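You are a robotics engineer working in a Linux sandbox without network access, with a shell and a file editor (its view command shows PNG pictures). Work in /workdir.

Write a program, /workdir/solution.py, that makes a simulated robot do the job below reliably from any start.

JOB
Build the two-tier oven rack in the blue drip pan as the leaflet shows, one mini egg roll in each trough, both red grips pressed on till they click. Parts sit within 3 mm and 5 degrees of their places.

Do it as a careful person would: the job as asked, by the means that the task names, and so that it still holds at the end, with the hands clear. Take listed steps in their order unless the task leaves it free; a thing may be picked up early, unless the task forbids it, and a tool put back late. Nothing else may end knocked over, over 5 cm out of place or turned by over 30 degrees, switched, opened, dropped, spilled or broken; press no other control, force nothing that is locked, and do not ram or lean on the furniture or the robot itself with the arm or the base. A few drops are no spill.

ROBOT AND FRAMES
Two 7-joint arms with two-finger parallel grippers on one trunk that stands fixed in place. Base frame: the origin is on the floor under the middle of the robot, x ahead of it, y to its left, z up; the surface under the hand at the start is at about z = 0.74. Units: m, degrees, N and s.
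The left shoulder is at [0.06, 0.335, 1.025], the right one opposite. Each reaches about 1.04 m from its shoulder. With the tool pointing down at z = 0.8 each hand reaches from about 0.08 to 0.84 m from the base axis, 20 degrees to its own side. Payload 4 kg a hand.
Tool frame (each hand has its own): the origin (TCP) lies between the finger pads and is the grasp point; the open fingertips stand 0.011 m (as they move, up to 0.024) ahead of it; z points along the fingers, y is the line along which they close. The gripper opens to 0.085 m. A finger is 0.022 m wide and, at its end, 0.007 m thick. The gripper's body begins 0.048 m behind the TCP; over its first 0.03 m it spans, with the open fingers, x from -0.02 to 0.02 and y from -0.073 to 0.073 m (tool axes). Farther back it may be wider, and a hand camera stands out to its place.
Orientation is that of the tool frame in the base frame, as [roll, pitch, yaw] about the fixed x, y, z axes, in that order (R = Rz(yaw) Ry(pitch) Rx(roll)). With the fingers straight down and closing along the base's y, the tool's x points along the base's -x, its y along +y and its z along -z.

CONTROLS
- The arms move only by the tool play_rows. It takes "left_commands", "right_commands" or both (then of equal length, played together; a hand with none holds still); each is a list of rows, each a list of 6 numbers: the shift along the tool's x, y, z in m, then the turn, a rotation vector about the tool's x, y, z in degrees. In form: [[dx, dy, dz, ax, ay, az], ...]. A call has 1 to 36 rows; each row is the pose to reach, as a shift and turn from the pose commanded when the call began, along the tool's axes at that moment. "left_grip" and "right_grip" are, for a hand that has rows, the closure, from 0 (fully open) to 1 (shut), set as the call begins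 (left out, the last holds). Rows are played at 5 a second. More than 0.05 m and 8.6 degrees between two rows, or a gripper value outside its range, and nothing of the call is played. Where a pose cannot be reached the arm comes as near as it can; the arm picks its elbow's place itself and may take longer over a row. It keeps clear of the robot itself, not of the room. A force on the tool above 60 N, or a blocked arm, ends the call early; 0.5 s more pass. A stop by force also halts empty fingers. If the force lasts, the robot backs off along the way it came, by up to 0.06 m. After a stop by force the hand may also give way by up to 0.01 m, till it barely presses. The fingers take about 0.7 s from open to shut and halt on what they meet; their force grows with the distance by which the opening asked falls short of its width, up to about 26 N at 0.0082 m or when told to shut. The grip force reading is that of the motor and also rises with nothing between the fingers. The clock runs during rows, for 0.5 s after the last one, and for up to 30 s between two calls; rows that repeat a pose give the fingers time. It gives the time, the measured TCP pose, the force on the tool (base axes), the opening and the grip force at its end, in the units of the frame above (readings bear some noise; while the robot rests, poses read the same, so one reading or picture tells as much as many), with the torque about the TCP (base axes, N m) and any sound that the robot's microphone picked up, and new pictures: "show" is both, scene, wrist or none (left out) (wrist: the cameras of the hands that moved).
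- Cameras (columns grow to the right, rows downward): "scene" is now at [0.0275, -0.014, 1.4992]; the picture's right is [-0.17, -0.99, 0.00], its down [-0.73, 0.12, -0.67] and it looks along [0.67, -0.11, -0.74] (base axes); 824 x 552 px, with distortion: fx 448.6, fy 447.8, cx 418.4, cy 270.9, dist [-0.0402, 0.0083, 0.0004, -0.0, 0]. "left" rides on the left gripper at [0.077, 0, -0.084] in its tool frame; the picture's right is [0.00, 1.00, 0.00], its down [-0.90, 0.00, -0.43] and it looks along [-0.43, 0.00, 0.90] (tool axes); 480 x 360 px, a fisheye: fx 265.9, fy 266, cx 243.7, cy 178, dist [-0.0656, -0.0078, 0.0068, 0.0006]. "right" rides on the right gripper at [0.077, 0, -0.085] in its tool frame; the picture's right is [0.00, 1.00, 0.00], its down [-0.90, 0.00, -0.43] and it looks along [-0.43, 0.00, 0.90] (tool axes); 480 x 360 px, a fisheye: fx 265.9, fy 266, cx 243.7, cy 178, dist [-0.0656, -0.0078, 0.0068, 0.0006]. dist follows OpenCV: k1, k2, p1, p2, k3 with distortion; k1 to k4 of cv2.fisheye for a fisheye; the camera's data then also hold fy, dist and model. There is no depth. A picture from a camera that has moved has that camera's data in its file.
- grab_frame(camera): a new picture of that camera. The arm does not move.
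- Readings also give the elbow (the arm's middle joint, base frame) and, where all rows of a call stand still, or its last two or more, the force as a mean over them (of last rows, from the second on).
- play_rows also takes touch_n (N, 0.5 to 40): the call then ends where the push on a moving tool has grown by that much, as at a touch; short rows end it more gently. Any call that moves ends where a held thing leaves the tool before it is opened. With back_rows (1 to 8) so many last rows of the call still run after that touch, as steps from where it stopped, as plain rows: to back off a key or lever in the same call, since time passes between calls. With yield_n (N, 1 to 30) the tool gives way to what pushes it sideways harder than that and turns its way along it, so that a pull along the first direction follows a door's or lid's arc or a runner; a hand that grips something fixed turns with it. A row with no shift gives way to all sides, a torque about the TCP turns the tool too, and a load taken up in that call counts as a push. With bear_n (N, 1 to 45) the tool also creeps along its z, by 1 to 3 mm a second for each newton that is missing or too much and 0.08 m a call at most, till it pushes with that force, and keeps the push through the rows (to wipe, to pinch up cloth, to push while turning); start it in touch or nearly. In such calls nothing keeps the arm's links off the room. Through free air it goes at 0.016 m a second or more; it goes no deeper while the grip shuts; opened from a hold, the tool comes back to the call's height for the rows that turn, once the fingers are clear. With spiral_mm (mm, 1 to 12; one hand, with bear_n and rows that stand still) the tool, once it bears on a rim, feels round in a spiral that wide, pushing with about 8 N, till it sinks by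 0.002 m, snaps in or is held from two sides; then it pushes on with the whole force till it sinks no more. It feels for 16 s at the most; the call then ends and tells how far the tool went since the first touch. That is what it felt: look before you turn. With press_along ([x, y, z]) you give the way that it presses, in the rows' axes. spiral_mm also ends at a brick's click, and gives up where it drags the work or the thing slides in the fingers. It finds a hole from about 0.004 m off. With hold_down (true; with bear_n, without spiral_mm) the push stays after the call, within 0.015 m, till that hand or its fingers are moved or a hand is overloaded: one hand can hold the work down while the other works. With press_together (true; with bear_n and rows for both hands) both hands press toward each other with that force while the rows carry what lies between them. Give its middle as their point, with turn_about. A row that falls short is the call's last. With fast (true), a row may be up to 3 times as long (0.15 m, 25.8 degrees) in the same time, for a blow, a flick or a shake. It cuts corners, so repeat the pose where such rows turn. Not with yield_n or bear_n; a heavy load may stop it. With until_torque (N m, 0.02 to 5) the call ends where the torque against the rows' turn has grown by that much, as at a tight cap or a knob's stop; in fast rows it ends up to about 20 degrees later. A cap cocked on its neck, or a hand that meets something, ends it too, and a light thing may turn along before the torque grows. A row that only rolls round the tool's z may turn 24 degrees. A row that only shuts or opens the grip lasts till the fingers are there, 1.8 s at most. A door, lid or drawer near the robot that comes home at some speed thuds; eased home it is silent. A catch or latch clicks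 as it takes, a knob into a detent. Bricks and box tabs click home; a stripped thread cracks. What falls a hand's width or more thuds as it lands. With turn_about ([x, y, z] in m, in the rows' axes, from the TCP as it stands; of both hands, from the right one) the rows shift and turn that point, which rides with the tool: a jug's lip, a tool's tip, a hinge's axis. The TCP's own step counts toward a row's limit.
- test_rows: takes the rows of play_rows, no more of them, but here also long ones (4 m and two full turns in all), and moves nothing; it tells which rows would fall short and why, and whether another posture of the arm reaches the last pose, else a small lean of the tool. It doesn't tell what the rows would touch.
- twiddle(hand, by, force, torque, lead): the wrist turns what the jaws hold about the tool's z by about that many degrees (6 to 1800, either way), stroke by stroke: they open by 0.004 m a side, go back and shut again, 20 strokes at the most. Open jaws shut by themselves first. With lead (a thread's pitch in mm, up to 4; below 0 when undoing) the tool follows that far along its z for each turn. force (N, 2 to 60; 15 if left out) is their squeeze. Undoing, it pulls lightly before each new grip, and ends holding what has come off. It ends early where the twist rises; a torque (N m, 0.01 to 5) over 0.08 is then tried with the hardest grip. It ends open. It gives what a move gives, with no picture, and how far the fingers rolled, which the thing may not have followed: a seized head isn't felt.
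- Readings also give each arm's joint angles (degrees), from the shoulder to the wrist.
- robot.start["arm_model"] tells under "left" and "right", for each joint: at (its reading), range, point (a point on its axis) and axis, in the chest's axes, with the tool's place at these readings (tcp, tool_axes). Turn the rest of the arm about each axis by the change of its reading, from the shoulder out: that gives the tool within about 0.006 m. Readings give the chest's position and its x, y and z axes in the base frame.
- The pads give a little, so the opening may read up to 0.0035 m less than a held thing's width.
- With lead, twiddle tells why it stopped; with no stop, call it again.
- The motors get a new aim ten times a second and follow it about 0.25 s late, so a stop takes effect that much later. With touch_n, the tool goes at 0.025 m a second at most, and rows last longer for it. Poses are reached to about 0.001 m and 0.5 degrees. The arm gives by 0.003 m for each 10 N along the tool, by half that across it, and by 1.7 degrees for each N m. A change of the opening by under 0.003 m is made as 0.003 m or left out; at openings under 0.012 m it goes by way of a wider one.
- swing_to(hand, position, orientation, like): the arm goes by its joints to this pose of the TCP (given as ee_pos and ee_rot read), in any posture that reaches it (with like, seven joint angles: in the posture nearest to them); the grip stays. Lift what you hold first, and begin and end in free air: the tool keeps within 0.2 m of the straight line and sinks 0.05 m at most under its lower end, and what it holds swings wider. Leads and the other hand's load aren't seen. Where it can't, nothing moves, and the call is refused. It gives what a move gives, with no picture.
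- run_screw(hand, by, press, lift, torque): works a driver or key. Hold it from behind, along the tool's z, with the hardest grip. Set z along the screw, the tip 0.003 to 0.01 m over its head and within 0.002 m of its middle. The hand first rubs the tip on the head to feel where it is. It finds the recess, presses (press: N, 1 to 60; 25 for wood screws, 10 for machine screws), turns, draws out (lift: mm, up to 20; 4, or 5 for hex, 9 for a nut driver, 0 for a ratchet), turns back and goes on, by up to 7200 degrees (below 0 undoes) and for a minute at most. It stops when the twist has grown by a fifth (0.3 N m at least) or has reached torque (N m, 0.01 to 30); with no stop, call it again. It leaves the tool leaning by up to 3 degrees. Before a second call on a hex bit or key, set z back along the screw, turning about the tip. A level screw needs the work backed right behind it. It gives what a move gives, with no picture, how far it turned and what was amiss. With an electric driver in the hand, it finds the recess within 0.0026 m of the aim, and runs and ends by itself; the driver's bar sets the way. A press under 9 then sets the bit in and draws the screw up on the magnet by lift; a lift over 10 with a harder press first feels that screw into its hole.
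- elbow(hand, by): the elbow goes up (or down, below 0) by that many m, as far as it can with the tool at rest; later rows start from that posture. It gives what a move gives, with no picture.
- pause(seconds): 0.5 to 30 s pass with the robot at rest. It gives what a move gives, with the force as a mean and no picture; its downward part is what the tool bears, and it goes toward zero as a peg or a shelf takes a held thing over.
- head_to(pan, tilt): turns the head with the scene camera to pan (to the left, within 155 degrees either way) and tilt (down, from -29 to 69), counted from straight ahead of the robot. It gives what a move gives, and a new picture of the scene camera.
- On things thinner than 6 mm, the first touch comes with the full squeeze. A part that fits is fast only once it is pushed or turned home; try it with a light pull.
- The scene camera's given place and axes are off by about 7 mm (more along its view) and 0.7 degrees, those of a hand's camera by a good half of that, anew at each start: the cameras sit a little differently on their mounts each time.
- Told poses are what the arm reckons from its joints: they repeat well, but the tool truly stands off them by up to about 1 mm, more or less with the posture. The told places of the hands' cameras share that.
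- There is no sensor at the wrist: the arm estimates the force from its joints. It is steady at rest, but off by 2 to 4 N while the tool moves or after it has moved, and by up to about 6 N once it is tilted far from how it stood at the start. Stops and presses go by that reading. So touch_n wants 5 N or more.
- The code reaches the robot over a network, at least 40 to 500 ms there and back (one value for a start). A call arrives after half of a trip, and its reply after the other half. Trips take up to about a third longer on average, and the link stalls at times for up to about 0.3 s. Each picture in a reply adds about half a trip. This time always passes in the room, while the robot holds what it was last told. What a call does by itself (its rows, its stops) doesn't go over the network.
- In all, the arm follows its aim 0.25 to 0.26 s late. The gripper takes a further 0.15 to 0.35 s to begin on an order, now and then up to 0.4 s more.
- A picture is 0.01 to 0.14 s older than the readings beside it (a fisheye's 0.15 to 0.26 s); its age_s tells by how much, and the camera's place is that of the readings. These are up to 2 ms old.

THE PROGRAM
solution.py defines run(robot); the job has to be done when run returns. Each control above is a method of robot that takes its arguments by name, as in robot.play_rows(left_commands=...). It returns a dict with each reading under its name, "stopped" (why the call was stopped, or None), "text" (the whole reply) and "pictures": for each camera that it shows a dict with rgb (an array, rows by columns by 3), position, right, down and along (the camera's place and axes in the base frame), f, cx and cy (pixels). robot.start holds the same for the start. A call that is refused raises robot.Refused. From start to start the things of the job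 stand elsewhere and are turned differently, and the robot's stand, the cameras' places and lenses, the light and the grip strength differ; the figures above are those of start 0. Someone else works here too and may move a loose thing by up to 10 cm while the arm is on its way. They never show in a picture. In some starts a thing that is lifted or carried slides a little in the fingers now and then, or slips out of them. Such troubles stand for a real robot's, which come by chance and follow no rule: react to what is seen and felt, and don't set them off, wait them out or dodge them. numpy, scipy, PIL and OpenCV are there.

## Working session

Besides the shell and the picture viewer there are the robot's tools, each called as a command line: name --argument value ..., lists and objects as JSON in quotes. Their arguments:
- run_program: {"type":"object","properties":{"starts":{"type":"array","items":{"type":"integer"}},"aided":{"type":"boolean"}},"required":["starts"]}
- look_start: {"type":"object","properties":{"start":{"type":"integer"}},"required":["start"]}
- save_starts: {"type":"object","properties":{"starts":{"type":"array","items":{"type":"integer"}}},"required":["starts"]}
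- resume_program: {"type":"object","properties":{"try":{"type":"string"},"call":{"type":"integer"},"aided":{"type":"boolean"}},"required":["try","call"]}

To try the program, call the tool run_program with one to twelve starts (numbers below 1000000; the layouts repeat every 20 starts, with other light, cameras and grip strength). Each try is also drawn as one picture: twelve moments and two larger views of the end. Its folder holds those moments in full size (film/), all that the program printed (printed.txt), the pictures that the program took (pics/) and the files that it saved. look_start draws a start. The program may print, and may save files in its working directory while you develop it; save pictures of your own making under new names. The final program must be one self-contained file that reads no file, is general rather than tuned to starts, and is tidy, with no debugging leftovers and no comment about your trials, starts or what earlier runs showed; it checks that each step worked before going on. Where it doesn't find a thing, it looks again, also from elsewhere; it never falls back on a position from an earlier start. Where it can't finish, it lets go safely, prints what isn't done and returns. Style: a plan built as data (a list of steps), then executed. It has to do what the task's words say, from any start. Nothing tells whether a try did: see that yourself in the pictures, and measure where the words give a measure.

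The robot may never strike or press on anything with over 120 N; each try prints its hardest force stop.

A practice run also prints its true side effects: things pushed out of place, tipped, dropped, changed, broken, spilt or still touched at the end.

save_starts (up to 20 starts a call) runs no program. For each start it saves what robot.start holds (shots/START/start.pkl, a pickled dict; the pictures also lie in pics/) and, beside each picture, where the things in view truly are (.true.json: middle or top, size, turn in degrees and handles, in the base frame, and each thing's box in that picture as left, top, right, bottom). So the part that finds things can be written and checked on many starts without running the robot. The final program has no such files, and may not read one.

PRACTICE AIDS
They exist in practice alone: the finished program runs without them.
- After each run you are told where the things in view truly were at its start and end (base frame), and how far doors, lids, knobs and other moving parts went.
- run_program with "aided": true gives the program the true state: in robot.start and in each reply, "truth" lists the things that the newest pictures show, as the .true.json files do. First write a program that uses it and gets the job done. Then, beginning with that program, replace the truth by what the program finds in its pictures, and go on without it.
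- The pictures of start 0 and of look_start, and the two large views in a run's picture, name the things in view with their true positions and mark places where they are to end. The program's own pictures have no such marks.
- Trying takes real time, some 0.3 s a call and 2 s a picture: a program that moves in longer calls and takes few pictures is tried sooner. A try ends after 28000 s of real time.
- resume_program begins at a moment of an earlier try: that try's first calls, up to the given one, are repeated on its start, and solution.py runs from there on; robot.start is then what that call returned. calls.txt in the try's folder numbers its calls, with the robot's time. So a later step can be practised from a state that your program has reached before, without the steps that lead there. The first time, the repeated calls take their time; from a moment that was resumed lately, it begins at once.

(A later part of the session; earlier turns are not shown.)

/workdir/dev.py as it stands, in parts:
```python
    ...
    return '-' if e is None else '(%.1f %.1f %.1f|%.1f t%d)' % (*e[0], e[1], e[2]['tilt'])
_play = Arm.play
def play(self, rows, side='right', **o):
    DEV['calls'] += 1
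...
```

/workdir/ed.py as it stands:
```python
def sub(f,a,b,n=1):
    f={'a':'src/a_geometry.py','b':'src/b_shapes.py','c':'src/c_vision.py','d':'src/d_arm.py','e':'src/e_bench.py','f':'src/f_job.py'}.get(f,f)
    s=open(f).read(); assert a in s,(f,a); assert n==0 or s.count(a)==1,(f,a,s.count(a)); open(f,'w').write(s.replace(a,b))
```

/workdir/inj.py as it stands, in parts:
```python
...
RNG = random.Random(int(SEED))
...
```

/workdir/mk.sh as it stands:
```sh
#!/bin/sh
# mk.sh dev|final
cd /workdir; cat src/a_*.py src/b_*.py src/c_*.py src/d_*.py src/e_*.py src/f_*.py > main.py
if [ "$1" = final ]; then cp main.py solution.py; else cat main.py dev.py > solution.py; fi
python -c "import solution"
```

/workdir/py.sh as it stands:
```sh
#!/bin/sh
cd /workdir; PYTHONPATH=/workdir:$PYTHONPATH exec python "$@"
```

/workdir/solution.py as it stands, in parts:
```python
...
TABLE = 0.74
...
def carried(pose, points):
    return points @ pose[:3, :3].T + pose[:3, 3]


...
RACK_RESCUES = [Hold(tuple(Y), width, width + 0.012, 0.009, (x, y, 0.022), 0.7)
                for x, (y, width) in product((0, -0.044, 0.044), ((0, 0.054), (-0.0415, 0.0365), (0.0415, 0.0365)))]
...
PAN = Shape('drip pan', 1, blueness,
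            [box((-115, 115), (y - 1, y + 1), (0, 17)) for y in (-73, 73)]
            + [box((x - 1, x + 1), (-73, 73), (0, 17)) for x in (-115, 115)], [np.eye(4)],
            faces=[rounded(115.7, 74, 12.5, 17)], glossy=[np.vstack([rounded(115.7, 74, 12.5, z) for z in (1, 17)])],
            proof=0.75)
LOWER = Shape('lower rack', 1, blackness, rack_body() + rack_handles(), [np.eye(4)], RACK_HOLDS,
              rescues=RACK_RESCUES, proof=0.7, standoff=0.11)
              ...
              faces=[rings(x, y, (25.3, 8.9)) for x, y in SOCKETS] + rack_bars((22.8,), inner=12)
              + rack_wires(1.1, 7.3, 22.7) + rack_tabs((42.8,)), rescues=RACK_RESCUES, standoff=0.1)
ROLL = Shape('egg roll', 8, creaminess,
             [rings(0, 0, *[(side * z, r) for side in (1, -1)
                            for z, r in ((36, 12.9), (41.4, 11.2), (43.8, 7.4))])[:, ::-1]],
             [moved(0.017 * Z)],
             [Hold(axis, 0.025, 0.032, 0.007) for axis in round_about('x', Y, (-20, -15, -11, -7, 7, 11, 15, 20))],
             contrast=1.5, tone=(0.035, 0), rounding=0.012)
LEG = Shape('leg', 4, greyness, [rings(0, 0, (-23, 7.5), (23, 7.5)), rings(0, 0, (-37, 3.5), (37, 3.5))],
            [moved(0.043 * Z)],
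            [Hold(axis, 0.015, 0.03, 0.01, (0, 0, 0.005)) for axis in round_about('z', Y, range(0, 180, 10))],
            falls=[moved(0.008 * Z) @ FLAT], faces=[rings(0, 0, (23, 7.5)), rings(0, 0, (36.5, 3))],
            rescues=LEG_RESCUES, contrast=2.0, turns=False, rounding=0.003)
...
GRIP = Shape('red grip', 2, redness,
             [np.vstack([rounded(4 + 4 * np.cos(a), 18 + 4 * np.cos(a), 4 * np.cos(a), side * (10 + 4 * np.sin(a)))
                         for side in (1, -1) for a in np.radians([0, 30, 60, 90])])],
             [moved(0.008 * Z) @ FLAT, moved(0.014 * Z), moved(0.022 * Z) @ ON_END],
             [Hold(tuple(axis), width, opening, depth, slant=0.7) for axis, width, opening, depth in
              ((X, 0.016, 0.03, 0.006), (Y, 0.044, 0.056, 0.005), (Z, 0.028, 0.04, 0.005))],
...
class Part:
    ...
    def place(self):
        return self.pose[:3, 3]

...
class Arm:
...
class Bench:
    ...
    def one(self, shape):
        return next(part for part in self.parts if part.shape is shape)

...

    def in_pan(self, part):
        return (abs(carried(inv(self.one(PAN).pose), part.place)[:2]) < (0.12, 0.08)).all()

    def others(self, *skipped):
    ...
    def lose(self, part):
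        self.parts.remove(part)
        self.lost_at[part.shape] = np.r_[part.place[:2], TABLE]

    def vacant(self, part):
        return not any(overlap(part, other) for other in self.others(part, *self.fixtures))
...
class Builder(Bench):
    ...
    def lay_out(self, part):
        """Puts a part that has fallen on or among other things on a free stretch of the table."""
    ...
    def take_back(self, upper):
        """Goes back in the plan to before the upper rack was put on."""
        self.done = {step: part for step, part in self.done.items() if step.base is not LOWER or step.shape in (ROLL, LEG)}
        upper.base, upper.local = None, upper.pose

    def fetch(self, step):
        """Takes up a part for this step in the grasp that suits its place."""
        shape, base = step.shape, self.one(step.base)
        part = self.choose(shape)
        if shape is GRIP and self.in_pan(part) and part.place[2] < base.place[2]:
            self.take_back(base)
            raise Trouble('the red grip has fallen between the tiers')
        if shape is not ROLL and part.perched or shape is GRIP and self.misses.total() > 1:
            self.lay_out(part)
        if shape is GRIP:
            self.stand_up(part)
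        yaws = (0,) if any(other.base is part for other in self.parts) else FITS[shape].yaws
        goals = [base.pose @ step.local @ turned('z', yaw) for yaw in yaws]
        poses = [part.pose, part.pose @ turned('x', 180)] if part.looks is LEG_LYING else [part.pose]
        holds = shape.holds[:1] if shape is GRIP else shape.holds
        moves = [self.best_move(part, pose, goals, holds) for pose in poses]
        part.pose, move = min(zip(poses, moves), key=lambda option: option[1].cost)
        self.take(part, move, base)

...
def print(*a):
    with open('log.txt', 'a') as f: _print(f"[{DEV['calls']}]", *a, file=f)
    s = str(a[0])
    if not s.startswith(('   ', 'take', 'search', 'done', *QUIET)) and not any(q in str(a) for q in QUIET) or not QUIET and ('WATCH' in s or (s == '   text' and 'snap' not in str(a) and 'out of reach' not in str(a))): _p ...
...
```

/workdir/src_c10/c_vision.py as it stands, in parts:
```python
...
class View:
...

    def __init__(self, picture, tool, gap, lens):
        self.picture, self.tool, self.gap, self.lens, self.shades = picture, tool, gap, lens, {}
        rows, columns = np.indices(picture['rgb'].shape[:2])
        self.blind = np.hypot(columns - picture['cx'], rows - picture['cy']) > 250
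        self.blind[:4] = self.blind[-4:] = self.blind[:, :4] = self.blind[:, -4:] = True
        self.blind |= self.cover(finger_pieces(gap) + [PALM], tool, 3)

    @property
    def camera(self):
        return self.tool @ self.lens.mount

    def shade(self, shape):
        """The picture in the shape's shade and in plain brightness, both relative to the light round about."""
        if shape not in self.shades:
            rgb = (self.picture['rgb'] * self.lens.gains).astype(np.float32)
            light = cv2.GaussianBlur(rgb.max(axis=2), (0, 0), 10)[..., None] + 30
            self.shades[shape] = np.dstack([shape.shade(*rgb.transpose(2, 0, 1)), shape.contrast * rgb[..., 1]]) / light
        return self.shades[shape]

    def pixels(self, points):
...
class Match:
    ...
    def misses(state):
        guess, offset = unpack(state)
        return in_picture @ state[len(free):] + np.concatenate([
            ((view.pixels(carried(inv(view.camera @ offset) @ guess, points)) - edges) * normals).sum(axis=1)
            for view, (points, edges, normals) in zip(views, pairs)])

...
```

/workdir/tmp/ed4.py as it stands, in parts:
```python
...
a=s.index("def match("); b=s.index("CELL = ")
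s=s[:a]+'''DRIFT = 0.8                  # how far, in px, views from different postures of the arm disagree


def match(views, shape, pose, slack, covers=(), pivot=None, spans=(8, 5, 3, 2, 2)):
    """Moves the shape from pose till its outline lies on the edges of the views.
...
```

```bash
cd /workdir && ./py.sh - <<'E'
from ed import sub
sub('e', """    def in_pan(self, part):
        return (abs(carried(inv(self.one(PAN).pose), part.place)[:2]) < (0.12, 0.08)).all()
""", """    def in_pan(self, part, margin=0):
        return (abs(carried(inv(self.one(PAN).pose), part.place)[:2]) - margin < (0.12, 0.08)).all()
""")
sub('e', """        self.parts.remove(part)
        self.lost_at[part.shape] = np.r_[part.place[:2], TABLE]
""", """        self.parts.remove(part)
        tops = [other.place[2] for other in self.parts if other.base and norm((other.place - part.place)[:2]) < 0.15]
        self.lost_at[part.shape] = np.r_[part.place[:2], max(tops, default=TABLE)]
""")
sub('b', "rescues=RACK_RESCUES, standoff=0.1)", "rescues=RACK_RESCUES, proof=0.65, standoff=0.1)")
sub('f', """        if shape is not ROLL and part.perched or shape is GRIP and self.misses.total() > 1:
            self.lay_out(part)
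""", """        hemmed_in = shape is GRIP and (self.in_pan(part, 0.035) or self.misses.total() > 1)
        if hemmed_in or shape is not ROLL and part.perched:
            self.lay_out(part)
""")
sub('f', """        self.done = {step: part for step, part in self.done.items() if step.base is not LOWER or step.shape in (ROLL, LEG)}
""", """        self.done = {step: part for step, part in self.done.items()
                     if step.base is not LOWER or step.shape in (ROLL, LEG)}
""")
sub('d', """    @property
    def squeeze(self):
        return self.reading['right_gripper_force']

""", "")
s=open('dev.py').read()
s=s.replace("_play = Arm.play\n","Arm.squeeze = property(lambda self: self.reading['right_gripper_force'])\n_play = Arm.play\n",1)
open('dev.py','w').write(s)
E
./mk.sh final; awk 'length>120{print FILENAME": "FNR": "length}' src/*.py; wc solution.py; python -m pyflakes solution.py 2>&1 | head; cat src/c_vision.py
```

```text
 1583  8964 73896 solution.py
python3.13: No module named pyflakes
# ---------------------------------------------------------------- seeing

@dataclass
class Lens:
    """What is learnt about the hand camera: its pose on the tool and its colour balance."""
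    mount: np.ndarray
    gains: np.ndarray = 1.0
    slack: tuple = (0.005, 0.005, 0.005, 0.5, 0.5, 0.5)


class View:
    """One fisheye picture with the pose of the hand that took it."""

    def __init__(self, picture, tool, gap, lens):
        self.picture, self.tool, self.gap, self.lens, self.shades = picture, tool, gap, lens, {}
        rows, columns = np.indices(picture['rgb'].shape[:2])
        self.blind = np.hypot(columns - picture['cx'], rows - picture['cy']) > 250
        self.blind[:4] = self.blind[-4:] = self.blind[:, :4] = self.blind[:, -4:] = True
        self.blind |= self.cover(finger_pieces(gap) + [PALM], tool, 3)

    @property
    def camera(self):
        return self.tool @ self.lens.mount

    def shade(self, shape):
        """The picture in the shape's shade and in plain brightness, both relative to the light round about."""
        if shape not in self.shades:
            rgb = (self.picture['rgb'] * self.lens.gains).astype(np.float32)
            light = cv2.GaussianBlur(rgb.max(axis=2), (0, 0), 10)[..., None] + 30
            self.shades[shape] = np.dstack([shape.shade(*rgb.transpose(2, 0, 1)), shape.contrast * rgb[..., 1]]) / light
        return self.shades[shape]

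    def pixels(self, points):
        """Where points given in the camera's frame show in the picture."""
        lens = self.picture
        off_axis = np.hypot(points[..., 0], points[..., 1]) + 1e-12
        angle = np.minimum(np.arctan2(off_axis, points[..., 2]), 1.5)
        scale = angle * np.polyval([*lens['dist'][::-1], 1], angle ** 2) / off_axis
        return points[..., :2] * scale[..., None] * (lens['f'], lens['fy']) + (lens['cx'], lens['cy'])

    def shows(self, point):
        point = carried(inv(self.camera), point)
        return norm(point) < 0.5 and not sample(self.blind, self.pixels(point))

    def rims(self, pieces, pose):
        """The outline of each piece as a closed chain of points in the camera's frame, some 3 px apart."""
        to_camera = inv(self.camera) @ pose
        for piece in pieces:
            points = carried(to_camera, piece)
            middle = points.mean(axis=0) / norm(points.mean(axis=0))
            depth = points @ middle
            if middle[2] < 0.1 or depth.min() < 0.005:
                continue
            across = np.array([middle[2], 0, -middle[0]]) / np.hypot(middle[0], middle[2])
            flat = points @ np.c_[across, np.cross(middle, across)] / depth[:, None] * self.picture['f']
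            hull = cv2.convexHull(flat.astype(np.float32), returnPoints=False).ravel()
            hull = np.r_[hull, hull[0]]
            length = np.r_[0, np.cumsum(norm(np.diff(flat[hull], axis=0), axis=1))]
            stops = np.linspace(0, length[-1], max(12, int(length[-1] / 3)), endpoint=False)
            yield np.stack([np.interp(stops, length, column) for column in points[hull].T], axis=1)

    def fill(self, rims):
        mask = np.zeros(self.picture['rgb'].shape[:2], np.uint8)
        for rim in rims:
            cv2.fillPoly(mask, [np.round(self.pixels(rim) * 8).astype(np.int32)], 1, shift=3)
        return mask

    def cover(self, pieces, pose, margin):
        return cv2.dilate(self.fill(self.rims(pieces, pose)), np.ones((margin, margin), np.uint8)) > 0

    def hidden(self, parts):
        """Where the hand, the picture's border or these parts block the view."""
        pieces = [carried(part.pose, piece) for part in parts for piece in part.shape.solid]
        return self.blind | self.cover(pieces, np.eye(4), 5)

    def outline(self, shape, pose, hidden):
        """Points on the visible silhouette (in the part's frame), their pixels and outward normals."""
        rims = list(self.rims(shape.faces or shape.solid, pose))
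        if not rims:
            return np.zeros((0, 3)), np.zeros((0, 2)), np.zeros((0, 2))
        chains = [self.pixels(rim) for rim in rims]
        along = np.vstack([np.roll(chain, -1, 0) - np.roll(chain, 1, 0) for chain in chains])
        normals = along[:, ::-1] * (1, -1) / (norm(along, axis=1, keepdims=True) + 1e-9)
        pixels, inside = np.vstack(chains), self.fill([*rims, *self.rims(shape.glossy, pose)])
        seen = (sample(hidden, pixels) == 0) & (sample(inside, pixels + 2 * normals) == 0)
        seen &= sample(inside, pixels + 3.5 * normals) == 0
        return carried(inv(pose) @ self.camera, np.vstack(rims)[seen]), pixels[seen], normals[seen]


def sample(image, pixels):
    """The image's values at these pixels: nearest for masks, interpolated otherwise."""
    if image.dtype != np.float32:
        columns, rows = np.moveaxis(np.round(pixels).astype(int).clip(0, np.array(image.shape[::-1]) - 1), -1, 0)
        return image[rows, columns]
    if not pixels.size:
        return np.zeros(pixels.shape[:-1] + image.shape[2:], np.float32)
    return cv2.remap(image, pixels.astype(np.float32), None, cv2.INTER_CUBIC, borderMode=cv2.BORDER_REPLICATE)


def stands_out(views, part, twins=()):
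    """Whether a good share of the part shows beside its twins, and two thirds of that in its own tone."""
    insides = [view.cover(part.shape.solid, part.pose, 1) & ~view.blind for view in views]
    own = np.vstack([view.shade(part.looks)[inside & ~view.hidden(twins)] for view, inside in zip(views, insides)])
    return len(own) > 0.3 * np.sum(insides) and (np.percentile(own, 33, axis=0) > part.looks.tone).all()


def edges_near(shade, pixels, normals, span):
    """How far out along each normal the shade falls most steeply; NaN where it does not fall."""
    steps = np.arange(-span - 1, span + 1.1, 0.5)
    lines = pixels[:, None] + steps[:, None] * normals[:, None]
    sideways = normals[:, None, ::-1] * (1, -1)
    profile = sum(sample(shade, lines + k * sideways) for k in (-1, 0, 1)) / 3
    change, steps = profile[:, :-3] - profile[:, 3:], (steps[:-3] + steps[3:]) / 2
    fall = change[..., 0] + abs(change[..., 1])
    before, here, after = fall[:, :-2], fall[:, 1:-1], fall[:, 2:]
    peaks = (here >= before) & (here > after) & (here > 0.07)
    best = np.arange(len(pixels)), np.argmax(peaks * here * np.exp(-0.5 * (steps[1:-1] / span) ** 2), axis=1)
    fine = 0.25 * (before - after)[best] / np.minimum((before - 2 * here + after)[best], -1e-9)
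    return np.where(peaks[best], steps[1:-1][best[1]] + fine, np.nan)


@dataclass
class Match:
    pose: np.ndarray
    lens_offset: np.ndarray
    share: float             # the share of the visible outline that lies on an edge
    witnesses: int           # the number of views that show a fair stretch of it


DRIFT = 0.8                  # how far, in px, views from different postures of the arm disagree


def match(views, shape, pose, slack, covers=(), pivot=None, spans=(8, 5, 3, 2, 2)):
    """Moves the shape from pose till its outline lies on the edges of the views.

    slack is how far it may be off along and about the pivot's axes (m, degrees); covers are parts
    that may hide it. The camera moves on its mount too, within the slack of the lens.
    """
    pivot = moved(pose[:3, 3]) if pivot is None else pivot
    scales = np.r_[slack[:3], slack[3:] * shape.turns, views[0].lens.slack]
    free = np.flatnonzero(scales)
    drift = DRIFT * (len(views) > 1)
    shades = [view.shade(shape) for view in views]
    hidden = [view.hidden(covers) for view in views]

    def unpack(state):
        values = np.zeros(len(scales))
        values[free] = state[:len(free)] * scales[free]
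        return pivot @ nudged(values[:6]) @ inv(pivot) @ pose, nudged(values[6:])

    def misses(state):
        guess, offset = unpack(state)
        return in_picture @ state[len(free):] + np.concatenate([
            ((view.pixels(carried(inv(view.camera @ offset) @ guess, points)) - edges) * normals).sum(axis=1)
            for view, (points, edges, normals) in zip(views, pairs)])

    state = np.zeros(len(free) + 1 + 2 * len(views))     # the poses, the outline's swell, each view's drift
    unit = np.eye(len(state))
    for span in spans:
        guess, offset = unpack(state)
        pairs, visible = [], 0
        for view, shade, mask, shift in zip(views, shades, hidden, drift * state[len(free) + 1:].reshape(-1, 2)):
            points, pixels, normals = view.outline(shape, view.camera @ inv(view.camera @ offset) @ guess, mask)
            out = edges_near(shade, pixels + shift, normals, span)
            hit = ~np.isnan(out)
            pairs.append((points[hit], (pixels + shift + out[:, None] * normals)[hit], normals[hit]))
            visible += len(points)
        in_picture = np.insert(drift * block_diag(*[normals for _, _, normals in pairs]), 0, 0.3, axis=1)
        for _ in range(3):
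            miss = misses(state)
            slopes = np.column_stack([*[(misses(state + 1e-3 * step) - miss) / 1e-3 for step in unit[:len(free)]],
                                      in_picture])
            weights = 1 / (1 + (miss / max(0.6, span / 4)) ** 2)
            state -= np.linalg.solve(slopes.T @ (slopes * weights[:, None]) + unit, slopes.T @ (weights * miss) + state)
    hits = np.split(abs(misses(state)) < 1.2, np.cumsum([len(points) for points, _, _ in pairs]))
    counts = np.array([part.sum() for part in hits])
    return Match(*unpack(state), counts.sum() / max(visible, 1), (counts >= 8).sum())


def best_match(views, shape, pose, shifts, **options):
    """The match from pose or, where that is clearly better, from pose moved by one of the shifts."""
    found = match(views, shape, pose, **options)
    if found.share > 0.97:
        return found
    rivals = [match(views, shape, moved(shift) @ pose, **options) for shift in shifts]
    return max([found, *rivals], key=lambda rival: rival.share * (rival.witnesses > 0) + 0.02 * (rival is found))


CELL = 0.002
AREA = np.stack(np.meshgrid(np.arange(0.12, 1.0, CELL), np.arange(-0.8, 0.45, CELL), indexing='ij'), axis=-1)


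def plan_view(views, shape, height):
    """The shape's shade on a level plane over AREA, as the views that see each spot agree on it."""
    points = np.dstack([AREA, np.full(AREA.shape[:2], height)])
    total, seen = np.zeros((2, *AREA.shape[:2]), np.float32)
    for view in views:
        pixels = view.pixels(carried(inv(view.camera), points))
        weight = ~sample(view.blind, pixels) / norm(points - view.camera[:3, 3], axis=2) ** 4
        total += weight * sample(view.shade(shape)[..., 0].clip(-0.8, 0.6), pixels)
        seen += weight
    unseen = seen == 0
    plan = total / (seen + unseen)
    plan[unseen] = np.median(plan[~unseen])
    return plan


def stencil(pieces, pose):
    """A filter that gives the mean inside the pieces' plan less the mean just around it."""
    half = int(norm(carried(pose, np.vstack(pieces))[:, :2], axis=1).max() / CELL) + 6
    mask = np.zeros((2 * half + 1,) * 2, np.uint8)
    for piece in pieces:
        corners = (carried(pose, piece)[:, 1::-1] / CELL + half) * 8
        cv2.fillConvexPoly(mask, cv2.convexHull(np.round(corners).astype(np.int32)), 1, shift=3)
    around = cv2.dilate(mask, np.ones((9, 9), np.uint8)) - cv2.dilate(mask, np.ones((3, 3), np.uint8))
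    return (mask / mask.sum() - around / around.sum()).astype(np.float32)


def likely_poses(views, shape, rest, count):
    """The spots and turns at which the shape, lying as rest says, best fits the views."""
    pieces = shape.faces or shape.solid
    points = carried(rest, np.vstack(pieces))
    plan = plan_view(views, shape, np.median(points[:, 2]))
    radius = norm(points[:, :2], axis=1).max()
    yaws = np.linspace(0, 180, int(radius / 0.002), endpoint=False)
    girth = cv2.distanceTransform(np.uint8(stencil(pieces, rest) > 0), cv2.DIST_L2, 3).max()
    plan = cv2.morphologyEx(cv2.GaussianBlur(plan, (0, 0), 0.7), cv2.MORPH_TOPHAT, np.ones((2 * int(girth) + 7,) * 2))
    fits = np.stack([cv2.filter2D(plan, -1, stencil(pieces, turned('z', yaw) @ rest)) for yaw in yaws])
    best = fits.max(axis=0)
    for _ in range(count):
        spot = np.unravel_index(best.argmax(), best.shape)
        yield moved([*AREA[spot], 0]) @ turned('z', yaws[fits[(slice(None), *spot)].argmax()]) @ rest
        best[norm(AREA - AREA[spot], axis=2) < min(radius, 0.03)] = -1


def likely_tilt(views, shape, pose):
    """The pose, shifted and tilted by ever smaller random trials till the shape's thin bars lie on its shade."""
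    random = np.random.default_rng(0)
    points = np.vstack([np.linspace(*piece[[0, -1]], 2 + int(norm(piece[0] - piece[-1]) / 0.012))
                        for piece in shape.faces or shape.solid])
    ridges = [cv2.morphologyEx(view.shade(shape)[..., 0], cv2.MORPH_TOPHAT, np.ones((11, 11))).clip(0, 0.5)
              * ~view.blind for view in views]
    best = np.zeros(6)
    for spread in (1, 0.7, 0.5, 0.3, 0.2):
        trials = best + spread * random.normal(size=(400, 6)) * (0.003, 0.003, 0.012, 12, 15, 1.5)
        places = np.array([carried(pose @ nudged(trial), points) for trial in trials])
        scores = sum(sample(cv2.GaussianBlur(ridge, (0, 0), 1 + 2 * spread),
                            view.pixels(carried(inv(view.camera), places))) for view, ridge in zip(views, ridges))
        best = trials[scores.mean(axis=1).argsort()[-4:]].mean(axis=0)
    return pose @ nudged(best)
```

run_program --starts '[74,75,76,77,78,79]'

```text
start 74: the program ran to its end; ended at 1042 s after 421 calls; force stops 0; side effects: none; picture: runs/057_start74/film.png
truly, at the start (base frame, m): blue drip pan middle [0.588, -0.141, 0.749], turned -90.0 degrees; black lower rack middle [0.408, -0.419, 0.763], turned 94.0 degrees; silver upper rack middle [0.598, -0.424, 0.762], turned -85.0 degrees; rack leg middle [0.449, -0.145, 0.783], turned -100.0 degrees; rack leg middle [0.442, -0.184, 0.783], turned -100.0 degrees; rack leg middle [0.436, -0.224, 0.783], turned -100.0 degrees; rack leg middle [0.429, -0.263, 0.783], turned -100.0 degrees; mini egg roll middle [0.468, 0.251, 0.757], turned -1.0 degrees; mini egg roll middle [0.466, 0.199, 0.757], turned -1.0 degrees; mini egg roll middle [0.465, 0.147, 0.757], turned -1.0 degrees; mini egg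 roll middle [0.464, 0.095, 0.757], turned -1.0 degrees; mini egg roll middle [0.588, 0.248, 0.757], turned -1.0 degrees; mini egg roll middle [0.586, 0.197, 0.757], turned -1.0 degrees; mini egg roll middle [0.585, 0.145, 0.757], turned -1.0 degrees; mini egg roll middle [0.584, 0.093, 0.757], turned -1.0 degrees; red grip middle [0.349, -0.065, 0.748], turned 83.0 degrees
truly, at the end (base frame, m): blue drip pan middle [0.588, -0.141, 0.749], turned -90.0 degrees; black lower rack middle [0.588, -0.142, 0.767], turned 90.0 degrees; silver upper rack middle [0.588, -0.142, 0.838], turned -90.0 degrees; rack leg middle [0.53, -0.242, 0.793], turned -100.0 degrees; rack leg middle [0.53, -0.042, 0.793], turned -101.0 degrees; rack leg middle [0.646, -0.042, 0.793], turned -100.0 degrees; rack leg middle [0.646, -0.242, 0.793], turned -100.0 degrees; mini egg roll middle [0.588, -0.209, 0.841], turned 180.0 degrees; mini egg roll middle [0.588, -0.163, 0.769], turned 0.0 degrees; mini egg roll middle [0.587, -0.119, 0.769], turned 0.0 degrees; mini egg roll middle [0.588, -0.075, 0.769], turned 0.0 degrees; mini egg roll middle [0.589, -0.165, 0.841], turned 0.0 degrees; mini egg roll middle [0.589, -0.121, 0.841], turned 0.0 degrees; mini egg roll middle [0.588, -0.077, 0.841], turned 0.0 degrees; mini egg roll middle [0.588, -0.207, 0.769], turned 0.0 degrees; red grip middle [0.588, -0.242, 0.858], turned 90.0 degrees
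find the parts: the views of the lower rack do not agree
done: find the parts
done: lower rack into the pan
done: centre the lower rack
done: egg roll into the lower trough at -66 mm
done: egg roll into the lower trough at -22 mm
done: egg roll into the lower trough at 22 mm
done: egg roll into the lower trough at 66 mm
done: leg into the socket at 100, 58 mm
done: leg into the socket at -100, 58 mm
done: leg into the socket at -100, -58 mm
done: leg into the socket at 100, -58 mm
done: check the lower tier
done: centre the lower tier
done: upper rack on to the legs
done: red grip on to the tab at -100 mm
done: red grip on to the tab at 100 mm
done: egg roll into the upper trough at -66 mm
done: egg roll into the upper trough at 66 mm
done: egg roll into the upper trough at -22 mm
done: egg roll into the upper trough at 22 mm
done: check the upper tier

start 75: the program ran to its end; ended at 948 s after 396 calls; force stops 0; side effects: none; picture: runs/057_start75/film.png
truly, at the start (base frame, m): blue drip pan middle [0.557, -0.148, 0.749], turned -91.0 degrees; black lower rack middle [0.413, -0.496, 0.763], turned 105.0 degrees; silver upper rack middle [0.595, -0.435, 0.762], turned -90.0 degrees; rack leg middle [0.416, -0.183, 0.783], turned -83.0 degrees; rack leg middle [0.421, -0.223, 0.783], turned -83.0 degrees; rack leg middle [0.426, -0.263, 0.783], turned -83.0 degrees; rack leg middle [0.431, -0.302, 0.783], turned -83.0 degrees; mini egg roll middle [0.441, 0.195, 0.757], turned 13.0 degrees; mini egg roll middle [0.452, 0.144, 0.757], turned 13.0 degrees; mini egg roll middle [0.464, 0.093, 0.757], turned 13.0 degrees; mini egg roll middle [0.476, 0.042, 0.757], turned 13.0 degrees; mini egg roll middle [0.558, 0.221, 0.757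], turned 13.0 degrees; mini egg roll middle [0.569, 0.171, 0.757], turned 13.0 degrees; mini egg roll middle [0.581, 0.12, 0.757], turned 13.0 degrees; mini egg roll middle [0.593, 0.069, 0.757], turned 13.0 degrees; red grip middle [0.356, -0.089, 0.748], turned -12.0 degrees
truly, at the end (base frame, m): blue drip pan middle [0.557, -0.148, 0.749], turned -91.0 degrees; black lower rack middle [0.557, -0.148, 0.767], turned 89.0 degrees; silver upper rack middle [0.557, -0.148, 0.838], turned -91.0 degrees; rack leg middle [0.496, -0.247, 0.793], turned -82.0 degrees; rack leg middle [0.501, -0.047, 0.793], turned -82.0 degrees; rack leg middle [0.617, -0.049, 0.793], turned -81.0 degrees; rack leg middle [0.612, -0.249, 0.793], turned -81.0 degrees; mini egg roll middle [0.556, -0.213, 0.769], turned -1.0 degrees; mini egg roll middle [0.556, -0.169, 0.769], turned -1.0 degrees; mini egg roll middle [0.557, -0.125, 0.769], turned -1.0 degrees; mini egg roll middle [0.558, -0.082, 0.769], turned -1.0 degrees; mini egg roll middle [0.556, -0.171, 0.841], turned -1.0 degrees; mini egg roll middle [0.557, -0.127, 0.841], turned -1.0 degrees; mini egg roll middle [0.555, -0.215, 0.841], turned -1.0 degrees; mini egg roll middle [0.556, -0.083, 0.841], turned -1.0 degrees; red grip middle [0.554, -0.248, 0.858], turned -91.0 degrees
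done: find the parts
done: lower rack into the pan
done: centre the lower rack
done: egg roll into the lower trough at -66 mm
done: egg roll into the lower trough at -22 mm
done: egg roll into the lower trough at 22 mm
done: egg roll into the lower trough at 66 mm
done: leg into the socket at 100, 58 mm
done: leg into the socket at -100, 58 mm
done: leg into the socket at -100, -58 mm
done: leg into the socket at 100, -58 mm
done: check the lower tier
done: centre the lower tier
done: upper rack on to the legs
done: red grip on to the tab at -100 mm
done: red grip on to the tab at 100 mm
done: egg roll into the upper trough at -66 mm
done: egg roll into the upper trough at 66 mm
done: egg roll into the upper trough at -22 mm
done: egg roll into the upper trough at 22 mm
done: check the upper tier

start 76: the program ran to its end; ended at 812 s after 377 calls; force stops 0; side effects: none; picture: runs/057_start76/film.png
truly, at the start (base frame, m): blue drip pan middle [0.501, -0.231, 0.749], turned -95.0 degrees; black lower rack middle [0.353, -0.519, 0.763], turned -88.0 degrees; silver upper rack middle [0.594, -0.537, 0.762], turned -2.0 degrees; rack leg middle [0.38, -0.15, 0.783], turned -90.0 degrees; rack leg middle [0.38, -0.19, 0.783], turned -90.0 degrees; rack leg middle [0.38, -0.23, 0.783], turned -90.0 degrees; rack leg middle [0.38, -0.27, 0.783], turned -90.0 degrees; mini egg roll middle [0.384, 0.163, 0.757], turned -12.0 degrees; mini egg roll middle [0.373, 0.113, 0.757], turned -12.0 degrees; mini egg roll middle [0.361, 0.062, 0.757], turned -12.0 degrees; mini egg roll middle [0.35, 0.011, 0.757], turned -12.0 degrees; mini egg roll middle [0.501, 0.137, 0.757], turned -12.0 degrees; mini egg roll middle [0.49, 0.087, 0.757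], turned -12.0 degrees; mini egg roll middle [0.479, 0.036, 0.757], turned -12.0 degrees; mini egg roll middle [0.467, -0.015, 0.757], turned -12.0 degrees; red grip middle [0.307, -0.252, 0.748], turned 4.0 degrees
truly, at the end (base frame, m): blue drip pan middle [0.501, -0.231, 0.749], turned -95.0 degrees; black lower rack middle [0.501, -0.231, 0.767], turned -95.0 degrees; silver upper rack middle [0.501, -0.232, 0.838], turned 85.0 degrees; rack leg middle [0.435, -0.326, 0.793], turned -95.0 degrees; rack leg middle [0.452, -0.127, 0.793], turned -95.0 degrees; rack leg middle [0.567, -0.136, 0.793], turned -95.0 degrees; rack leg middle [0.55, -0.336, 0.793], turned -94.0 degrees; mini egg roll middle [0.495, -0.297, 0.841], turned -5.0 degrees; mini egg roll middle [0.496, -0.297, 0.769], turned -5.0 degrees; mini egg roll middle [0.502, -0.21, 0.769], turned -5.0 degrees; mini egg roll middle [0.506, -0.166, 0.769], turned -5.0 degrees; mini egg roll middle [0.499, -0.253, 0.841], turned -5.0 degrees; mini egg roll middle [0.502, -0.209, 0.841], turned -5.0 degrees; mini egg roll middle [0.506, -0.166, 0.841], turned -5.0 degrees; mini egg roll middle [0.499, -0.254, 0.769], turned -5.0 degrees; red grip middle [0.509, -0.132, 0.858], turned 85.0 degrees
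done: find the parts
done: lower rack into the pan
done: centre the lower rack
done: egg roll into the lower trough at -66 mm
done: egg roll into the lower trough at -22 mm
done: egg roll into the lower trough at 22 mm
done: egg roll into the lower trough at 66 mm
done: leg into the socket at 100, 58 mm
done: leg into the socket at -100, 58 mm
done: leg into the socket at -100, -58 mm
done: leg into the socket at 100, -58 mm
done: check the lower tier
done: centre the lower tier
done: upper rack on to the legs
done: red grip on to the tab at -100 mm
done: red grip on to the tab at 100 mm
done: egg roll into the upper trough at -66 mm
done: egg roll into the upper trough at 66 mm
done: egg roll into the upper trough at -22 mm
done: egg roll into the upper trough at 22 mm
done: check the upper tier

start 77: the program ran to its end; ended at 711 s after 345 calls; force stops 0; side effects: none; picture: runs/057_start77/film.png
truly, at the start (base frame, m): blue drip pan middle [0.518, -0.182, 0.749], turned -77.0 degrees; black lower rack middle [0.349, -0.464, 0.763], turned 96.0 degrees; silver upper rack middle [0.641, -0.488, 0.762], turned 167.0 degrees; rack leg middle [0.374, -0.106, 0.783], turned -86.0 degrees; rack leg middle [0.376, -0.146, 0.783], turned -86.0 degrees; rack leg middle [0.379, -0.186, 0.783], turned -86.0 degrees; rack leg middle [0.381, -0.226, 0.783], turned -86.0 degrees; mini egg roll middle [0.433, 0.178, 0.757], turned -5.0 degrees; mini egg roll middle [0.429, 0.126, 0.757], turned -5.0 degrees; mini egg roll middle [0.424, 0.074, 0.757], turned -5.0 degrees; mini egg roll middle [0.419, 0.022, 0.757], turned -5.0 degrees; mini egg roll middle [0.553, 0.167, 0.757], turned -5.0 degrees; mini egg roll middle [0.548, 0.115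, 0.757], turned -5.0 degrees; mini egg roll middle [0.543, 0.063, 0.757], turned -5.0 degrees; mini egg roll middle [0.539, 0.012, 0.757], turned -5.0 degrees; red grip middle [0.287, 0.097, 0.748], turned -147.0 degrees
truly, at the end (base frame, m): blue drip pan middle [0.518, -0.182, 0.749], turned -77.0 degrees; black lower rack middle [0.518, -0.183, 0.767], turned 103.0 degrees; silver upper rack middle [0.518, -0.183, 0.838], turned 103.0 degrees; rack leg middle [0.484, -0.293, 0.793], turned -87.0 degrees; rack leg middle [0.439, -0.098, 0.793], turned -87.0 degrees; rack leg middle [0.552, -0.072, 0.793], turned -87.0 degrees; rack leg middle [0.596, -0.267, 0.793], turned -88.0 degrees; mini egg roll middle [0.532, -0.247, 0.841], turned 13.0 degrees; mini egg roll middle [0.522, -0.204, 0.769], turned 13.0 degrees; mini egg roll middle [0.513, -0.16, 0.769], turned 13.0 degrees; mini egg roll middle [0.503, -0.118, 0.769], turned 13.0 degrees; mini egg roll middle [0.522, -0.204, 0.841], turned 13.0 degrees; mini egg roll middle [0.513, -0.161, 0.841], turned 13.0 degrees; mini egg roll middle [0.504, -0.118, 0.841], turned 13.0 degrees; mini egg roll middle [0.533, -0.246, 0.769], turned 13.0 degrees; red grip middle [0.54, -0.281, 0.858], turned -77.0 degrees
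done: find the parts
done: lower rack into the pan
done: centre the lower rack
done: egg roll into the lower trough at -66 mm
done: egg roll into the lower trough at -22 mm
done: egg roll into the lower trough at 22 mm
done: egg roll into the lower trough at 66 mm
done: leg into the socket at 100, 58 mm
done: leg into the socket at -100, 58 mm
done: leg into the socket at -100, -58 mm
done: leg into the socket at 100, -58 mm
done: check the lower tier
done: centre the lower tier
done: upper rack on to the legs
done: red grip on to the tab at -100 mm
done: red grip on to the tab at 100 mm
done: egg roll into the upper trough at -66 mm
done: egg roll into the upper trough at 66 mm
done: egg roll into the upper trough at -22 mm
done: egg roll into the upper trough at 22 mm
done: check the upper tier

start 78: the program ran to its end; ended at 938 s after 417 calls; force stops 0; side effects: none; picture: runs/057_start78/film.png
truly, at the start (base frame, m): blue drip pan middle [0.547, -0.271, 0.749], turned 100.0 degrees; black lower rack middle [0.394, -0.53, 0.763], turned 21.0 degrees; silver upper rack middle [0.668, -0.52, 0.762], turned -1.0 degrees; rack leg middle [0.388, -0.176, 0.783], turned -83.0 degrees; rack leg middle [0.393, -0.216, 0.783], turned -83.0 degrees; rack leg middle [0.398, -0.255, 0.783], turned -83.0 degrees; rack leg middle [0.402, -0.295, 0.783], turned -83.0 degrees; mini egg roll middle [0.381, 0.18, 0.757], turned -12.0 degrees; mini egg roll middle [0.37, 0.129, 0.757], turned -12.0 degrees; mini egg roll middle [0.359, 0.078, 0.757], turned -12.0 degrees; mini egg roll middle [0.348, 0.028, 0.757], turned -12.0 degrees; mini egg roll middle [0.498, 0.155, 0.757], turned -12.0 degrees; mini egg roll middle [0.487, 0.104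, 0.757], turned -12.0 degrees; mini egg roll middle [0.476, 0.053, 0.757], turned -12.0 degrees; mini egg roll middle [0.465, 0.002, 0.757], turned -12.0 degrees; red grip middle [0.33, -0.092, 0.748], turned -146.0 degrees
truly, at the end (base frame, m): blue drip pan middle [0.547, -0.271, 0.749], turned 100.0 degrees; black lower rack middle [0.547, -0.271, 0.767], turned 100.0 degrees; silver upper rack middle [0.547, -0.272, 0.838], turned -80.0 degrees; rack leg middle [0.507, -0.38, 0.793], turned -81.0 degrees; rack leg middle [0.473, -0.183, 0.793], turned -81.0 degrees; rack leg middle [0.587, -0.163, 0.793], turned -81.0 degrees; rack leg middle [0.621, -0.36, 0.793], turned -80.0 degrees; mini egg roll middle [0.558, -0.337, 0.841], turned 10.0 degrees; mini egg roll middle [0.558, -0.336, 0.769], turned 10.0 degrees; mini egg roll middle [0.543, -0.249, 0.769], turned 10.0 degrees; mini egg roll middle [0.536, -0.206, 0.769], turned 10.0 degrees; mini egg roll middle [0.55, -0.294, 0.841], turned 10.0 degrees; mini egg roll middle [0.542, -0.251, 0.841], turned 10.0 degrees; mini egg roll middle [0.535, -0.207, 0.841], turned 10.0 degrees; mini egg roll middle [0.551, -0.292, 0.769], turned 10.0 degrees; red grip middle [0.565, -0.37, 0.858], turned -81.0 degrees
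done: find the parts
done: lower rack into the pan
done: centre the lower rack
done: egg roll into the lower trough at -66 mm
done: egg roll into the lower trough at -22 mm
done: egg roll into the lower trough at 22 mm
done: egg roll into the lower trough at 66 mm
done: leg into the socket at 100, 58 mm
done: leg into the socket at -100, 58 mm
done: leg into the socket at -100, -58 mm
done: leg into the socket at 100, -58 mm
done: check the lower tier
done: centre the lower tier
upper rack on to the legs: the upper rack has moved
done: check the lower tier
done: centre the lower tier
done: upper rack on to the legs
done: red grip on to the tab at -100 mm
done: red grip on to the tab at 100 mm
done: egg roll into the upper trough at -66 mm
done: egg roll into the upper trough at 66 mm
done: egg roll into the upper trough at -22 mm
done: egg roll into the upper trough at 22 mm
done: check the upper tier

start 79: the program ran to its end; ended at 1072 s after 415 calls; force stops 0; side effects: none; picture: runs/057_start79/film.png
truly, at the start (base frame, m): blue drip pan middle [0.652, -0.171, 0.749], turned -85.0 degrees; black lower rack middle [0.619, -0.448, 0.763], turned -100.0 degrees; silver upper rack middle [0.843, -0.492, 0.762], turned 1.0 degrees; rack leg middle [0.528, -0.08, 0.783], turned -90.0 degrees; rack leg middle [0.528, -0.119, 0.783], turned -90.0 degrees; rack leg middle [0.528, -0.159, 0.783], turned -90.0 degrees; rack leg middle [0.527, -0.199, 0.783], turned -90.0 degrees; mini egg roll middle [0.523, 0.187, 0.757], turned -6.0 degrees; mini egg roll middle [0.517, 0.135, 0.757], turned -6.0 degrees; mini egg roll middle [0.511, 0.083, 0.757], turned -6.0 degrees; mini egg roll middle [0.505, 0.032, 0.757], turned -6.0 degrees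; mini egg roll middle [0.642, 0.173, 0.757], turned -6.0 degrees; mini egg roll middle [0.636, 0.122, 0.757], turned -6.0 degrees; mini egg roll middle [0.63, 0.07, 0.757], turned -6.0 degrees; mini egg roll middle [0.625, 0.018, 0.757], turned -6.0 degrees; red grip middle [0.525, -0.278, 0.748], turned -143.0 degrees
truly, at the end (base frame, m): blue drip pan middle [0.652, -0.171, 0.749], turned -85.0 degrees; black lower rack middle [0.652, -0.17, 0.767], turned -85.0 degrees; silver upper rack middle [0.653, -0.171, 0.838], turned 95.0 degrees; rack leg middle [0.604, -0.275, 0.793], turned -85.0 degrees; rack leg middle [0.585, -0.076, 0.793], turned -95.0 degrees; rack leg middle [0.701, -0.065, 0.793], turned -95.0 degrees; rack leg middle [0.72, -0.264, 0.793], turned -94.0 degrees; mini egg roll middle [0.646, -0.105, 0.841], turned 5.0 degrees; mini egg roll middle [0.654, -0.193, 0.769], turned 5.0 degrees; mini egg roll middle [0.65, -0.149, 0.769], turned 5.0 degrees; mini egg roll middle [0.646, -0.105, 0.769], turned 5.0 degrees; mini egg roll middle [0.656, -0.192, 0.841], turned 5.0 degrees; mini egg roll middle [0.652, -0.148, 0.841], turned 5.0 degrees; mini egg roll middle [0.66, -0.236, 0.841], turned 5.0 degrees; mini egg roll middle [0.659, -0.236, 0.769], turned 5.0 degrees; red grip middle [0.662, -0.27, 0.858], turned -84.0 degrees
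done: find the parts
lower rack into the pan: stopped in row 5 (right hand): the held thing left the tool; the commanded pose is now the measured one
lower rack into the pan: the lower rack has slipped out of the hand
done: lower rack into the pan
done: centre the lower rack
done: egg roll into the lower trough at -66 mm
done: egg roll into the lower trough at -22 mm
done: egg roll into the lower trough at 22 mm
done: egg roll into the lower trough at 66 mm
done: leg into the socket at 100, 58 mm
done: leg into the socket at -100, 58 mm
done: leg into the socket at -100, -58 mm
done: leg into the socket at 100, -58 mm
done: check the lower tier
done: centre the lower tier
done: upper rack on to the legs
done: red grip on to the tab at -100 mm
done: red grip on to the tab at 100 mm
done: egg roll into the upper trough at -66 mm
done: egg roll into the upper trough at 66 mm
done: egg roll into the upper trough at -22 mm
done: egg roll into the upper trough at 22 mm
done: check the upper tier
```

View /workdir/runs/057_start79/film.png

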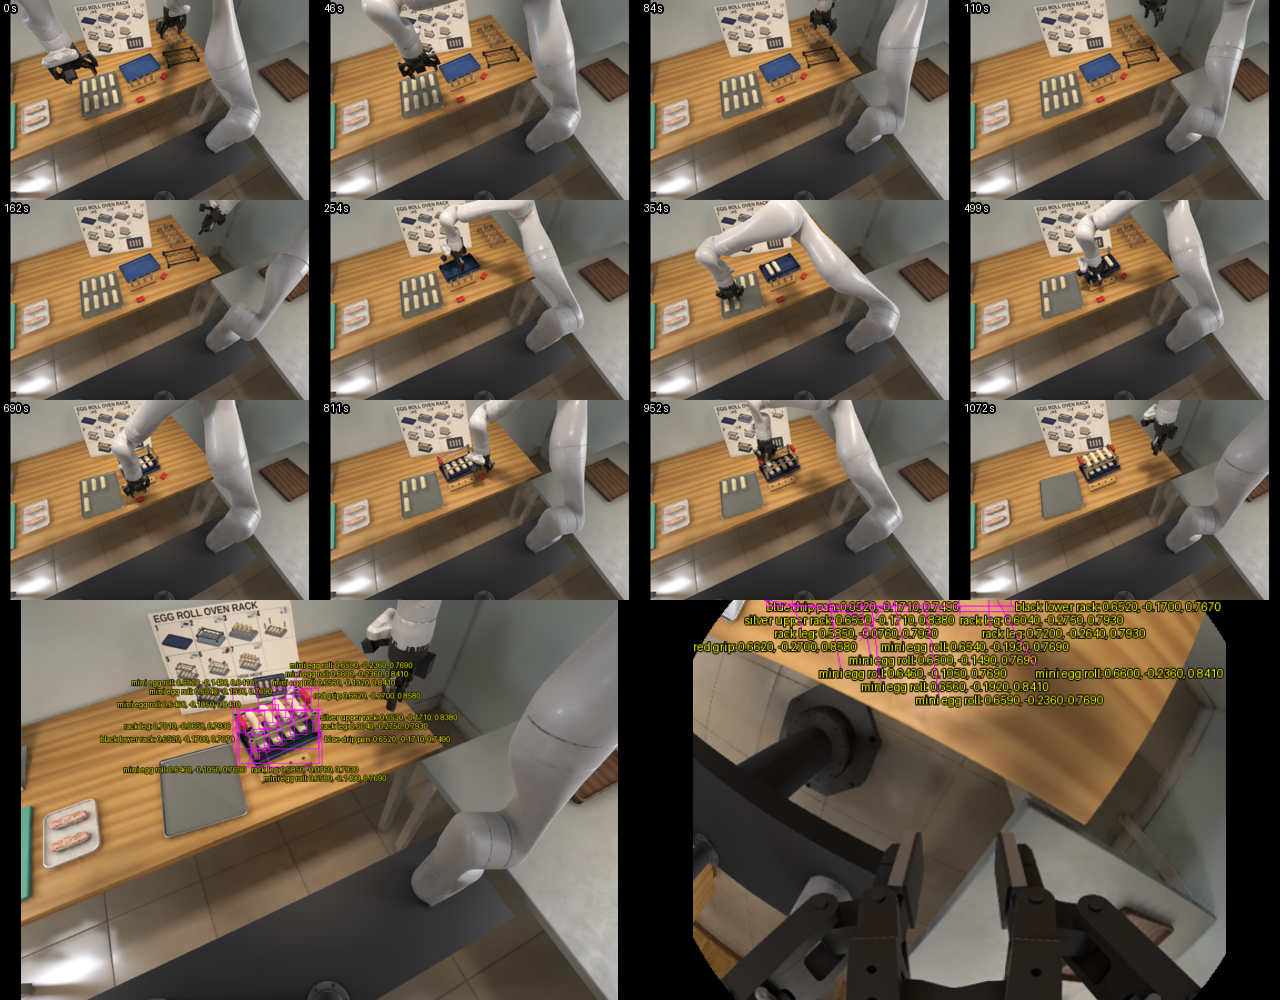

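```bash
cd /workdir; ls runs/057_start79 runs/057_start79/film; head -c 600 runs/057_start79/printed.txt; du -sh runs; df -h . | tail -1
```

```text
runs/057_start79:
calls.txt
film
film.png
pics
printed.txt
solution.py

runs/057_start79/film:
00_0s.png
01_46s.png
02_84s.png
03_110s.png
04_162s.png
05_254s.png
06_354s.png
07_499s.png
08_690s.png
09_811s.png
10_952s.png
11_1072s.png
done: find the parts
lower rack into the pan: stopped in row 5 (right hand): the held thing left the tool; the commanded pose is now the measured one
lower rack into the pan: the lower rack has slipped out of the hand
done: lower rack into the pan
done: centre the lower rack
done: egg roll into the lower trough at -66 mm
done: egg roll into the lower trough at -22 mm
done: egg roll into the lower trough at 22 mm
done: egg roll into the lower trough at 66 mm
done: leg into the socket at 100, 58 mm
done: leg into the socket at -100, 58 mm
done: leg into the socket at -100, -58 mm
done: leg into 9.0G	runs
/dev/vda        252G   11G   71G  13% /
```

```bash
cd /workdir && ./py.sh - <<'E'
import ast,re,collections
src=open('solution.py').read()
t=ast.parse(src)
defs=set()
for n in ast.walk(t):
    if isinstance(n,(ast.FunctionDef,ast.ClassDef)): defs.add(n.name)
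    if isinstance(n,ast.Name) and isinstance(n.ctx,ast.Store): defs.add(n.id)
    if isinstance(n,ast.Attribute) and isinstance(n.ctx,ast.Store): defs.add(n.attr)
    if isinstance(n,ast.alias): defs.add((n.asname or n.name))
    if isinstance(n,ast.arg): defs.add(n.arg)
loads=collections.Counter()
for n in ast.walk(t):
    if isinstance(n,ast.Name) and isinstance(n.ctx,ast.Load): loads[n.id]+=1
    if isinstance(n,ast.Attribute) and isinstance(n.ctx,ast.Load): loads[n.attr]+=1
    if isinstance(n,ast.Constant) and isinstance(n.value,str): loads[n.value]+=1
print([d for d in defs if not loads[d]])
# unused args/locals per function
for f in ast.walk(t):
    if isinstance(f,ast.FunctionDef):
        L={n.id for n in ast.walk(f) if isinstance(n,ast.Name) and isinstance(n.ctx,ast.Load)}
        S={n.id for n in ast.walk(f) if isinstance(n,ast.Name) and isinstance(n.ctx,ast.Store)}|{a.arg for a in f.args.args}
        u=S-L-{'_','self'}
        if u: print(f.name,u)
E
cat inj.py; cat mki.sh
```

```text
['_', 'run']
blueness {'g'}
paleness {'g'}
greyness {'g'}
wish {'lean'}


# ================================================================ FAULT INJECTION
import random
RNG = random.Random(int(SEED))
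_seat = Builder.seat
COUNT = Counter()
def seat(self, base, local):
    shape = self.held.shape; COUNT[shape] += 1; arm = self.arm
    kind = FAULTS.get((shape.name, COUNT[shape]))
    if kind == 'slide':
        tw = np.array([RNG.uniform(-6, 6) * MM, 0, RNG.uniform(-4, 4) * MM, 0, RNG.uniform(-10, 10), 0]); p = moved(.016 * Z)
        self.in_hand = p @ nudged(tw) @ inv(p) @ self.in_hand; print('INJECT slide', shape.name, tw * [1e3, 1e3, 1e3, 1, 1, 1])
    elif kind == 'off':
        tw = np.array([RNG.uniform(-2.5, 2.5) * MM, RNG.uniform(-2, 2) * MM, 0, 0, 0, RNG.uniform(-1, 1)]); local = local @ nudged(tw); print('INJECT off', tw * [1e3, 1e3, 1e3, 1, 1, 1])
    elif kind == 'mid':
        d = [RNG.uniform(-.09, .09), RNG.uniform(-.012, .012), .075]; self.travel(self.tool_for(base.pose @ moved(d) @ local @ moved(-local[:3, 3]))); arm.open_to(.04); arm.play(np.zeros((4, 6))); arm.open_to(0)
        print('INJECT drop at', np.array(d) * 1e3); raise Trouble('injected drop')
    elif kind == 'pan':
        pan = self.one(PAN); d = RNG.uniform(.02, .08) * turned('z', RNG.uniform(0, 360))[:3, 0]; pan.pose = moved(d) @ pan.pose @ turned('z', RNG.uniform(-15, 15)); print('INJECT pan', shape.name, d * 1e3)
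    elif isinstance(kind, int):
        self.in_hand = moved(kind * MM * arm.tool[2, :3]) @ self.in_hand; print('INJECT down', shape.name, kind)
    elif kind is not None:
        frac = RNG.uniform(*kind); _follow = Arm.follow
        def follow(arm, corners, stride=.04, **o):
            Arm.follow = _follow
            S = stances_between([arm.stance, *corners], stride); k = max(1, int(frac * len(S)))
            rows = [twist_of(inv(arm.aim) @ tool_at(s)) for s in S[:k]]
            for j in range(0, k, 12):
                arm.play([twist_of(inv(arm.aim) @ tool_at(s)) for s in S[j:min(j + 12, k)]])
            gap = arm.gap; kick = nudged([RNG.uniform(-.006, .006), 0, 0, RNG.uniform(-3, 3), RNG.uniform(-6, 6), RNG.uniform(-3, 3)])
            arm.play([twist_of(kick)]); arm.open_to(gap + .012); arm.play(np.zeros((4, 6)))
            if shape is not ROLL and frac < .97: arm.open_to(0)
            print('INJECT drop', shape.name, '%.2f' % frac, (arm.tool @ self.in_hand)[:3, 3] * 1e3, 'from base', ((arm.tool @ self.in_hand)[:3, 3] - base.place) * 1e3)
            raise Trouble('injected drop')
        Arm.follow = follow
    return _seat(self, base, local)
Builder.seat = seat
PLAN[:] = PLAN[:FAULTS.get('stop', 99)]
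QUIET = ('SLID', 'injected drop', 'slipped out')
#!/bin/sh
# mki.sh seed "faults dict"
cd /workdir; ./mk.sh dev; (cat main.py dev.py; echo "SEED = $1"; echo "FAULTS = $2"; sed 's/^RNG = .*/RNG = random.Random()/' inj.py) > solution.py; python -c "import solution"
```

```bash
cd /workdir && ls runs/057_start79/pics | tail -4; tail -3 runs/057_start79/calls.txt | cut -c1-300; grep -c . runs/057_start79/printed.txt; tail -2 runs/057_start79/printed.txt | cut -c1-200; grep -rl "truly" runs/057_start79 | head
```

```text
465_right.json
465_right.png
467_right.json
467_right.png
413 1066.3 s play_rows
414 1070.8 s play_rows
415 1072.2 s play_rows
23
done: egg roll into the upper trough at 22 mm
done: check the upper tier
```

```bash
cd /workdir && ./py.sh - <<'E'
s=open('inj.py').read()
s=s.replace("    elif kind == 'mid':\n        d = [RNG.uniform(-.09, .09), RNG.uniform(-.012, .012), .075];","    elif kind in ('mid', 'thru'):\n        d = [RNG.uniform(-.09, .09), RNG.uniform(-.012, .012), .075] if kind == 'mid' else [RNG.uniform(-.07, .07), 0, .045];")
open('inj.py','w').write(s)
E
./mki.sh 1 "{('red grip',1):'thru', 'stop':16}"
```

```text
(no output)
```

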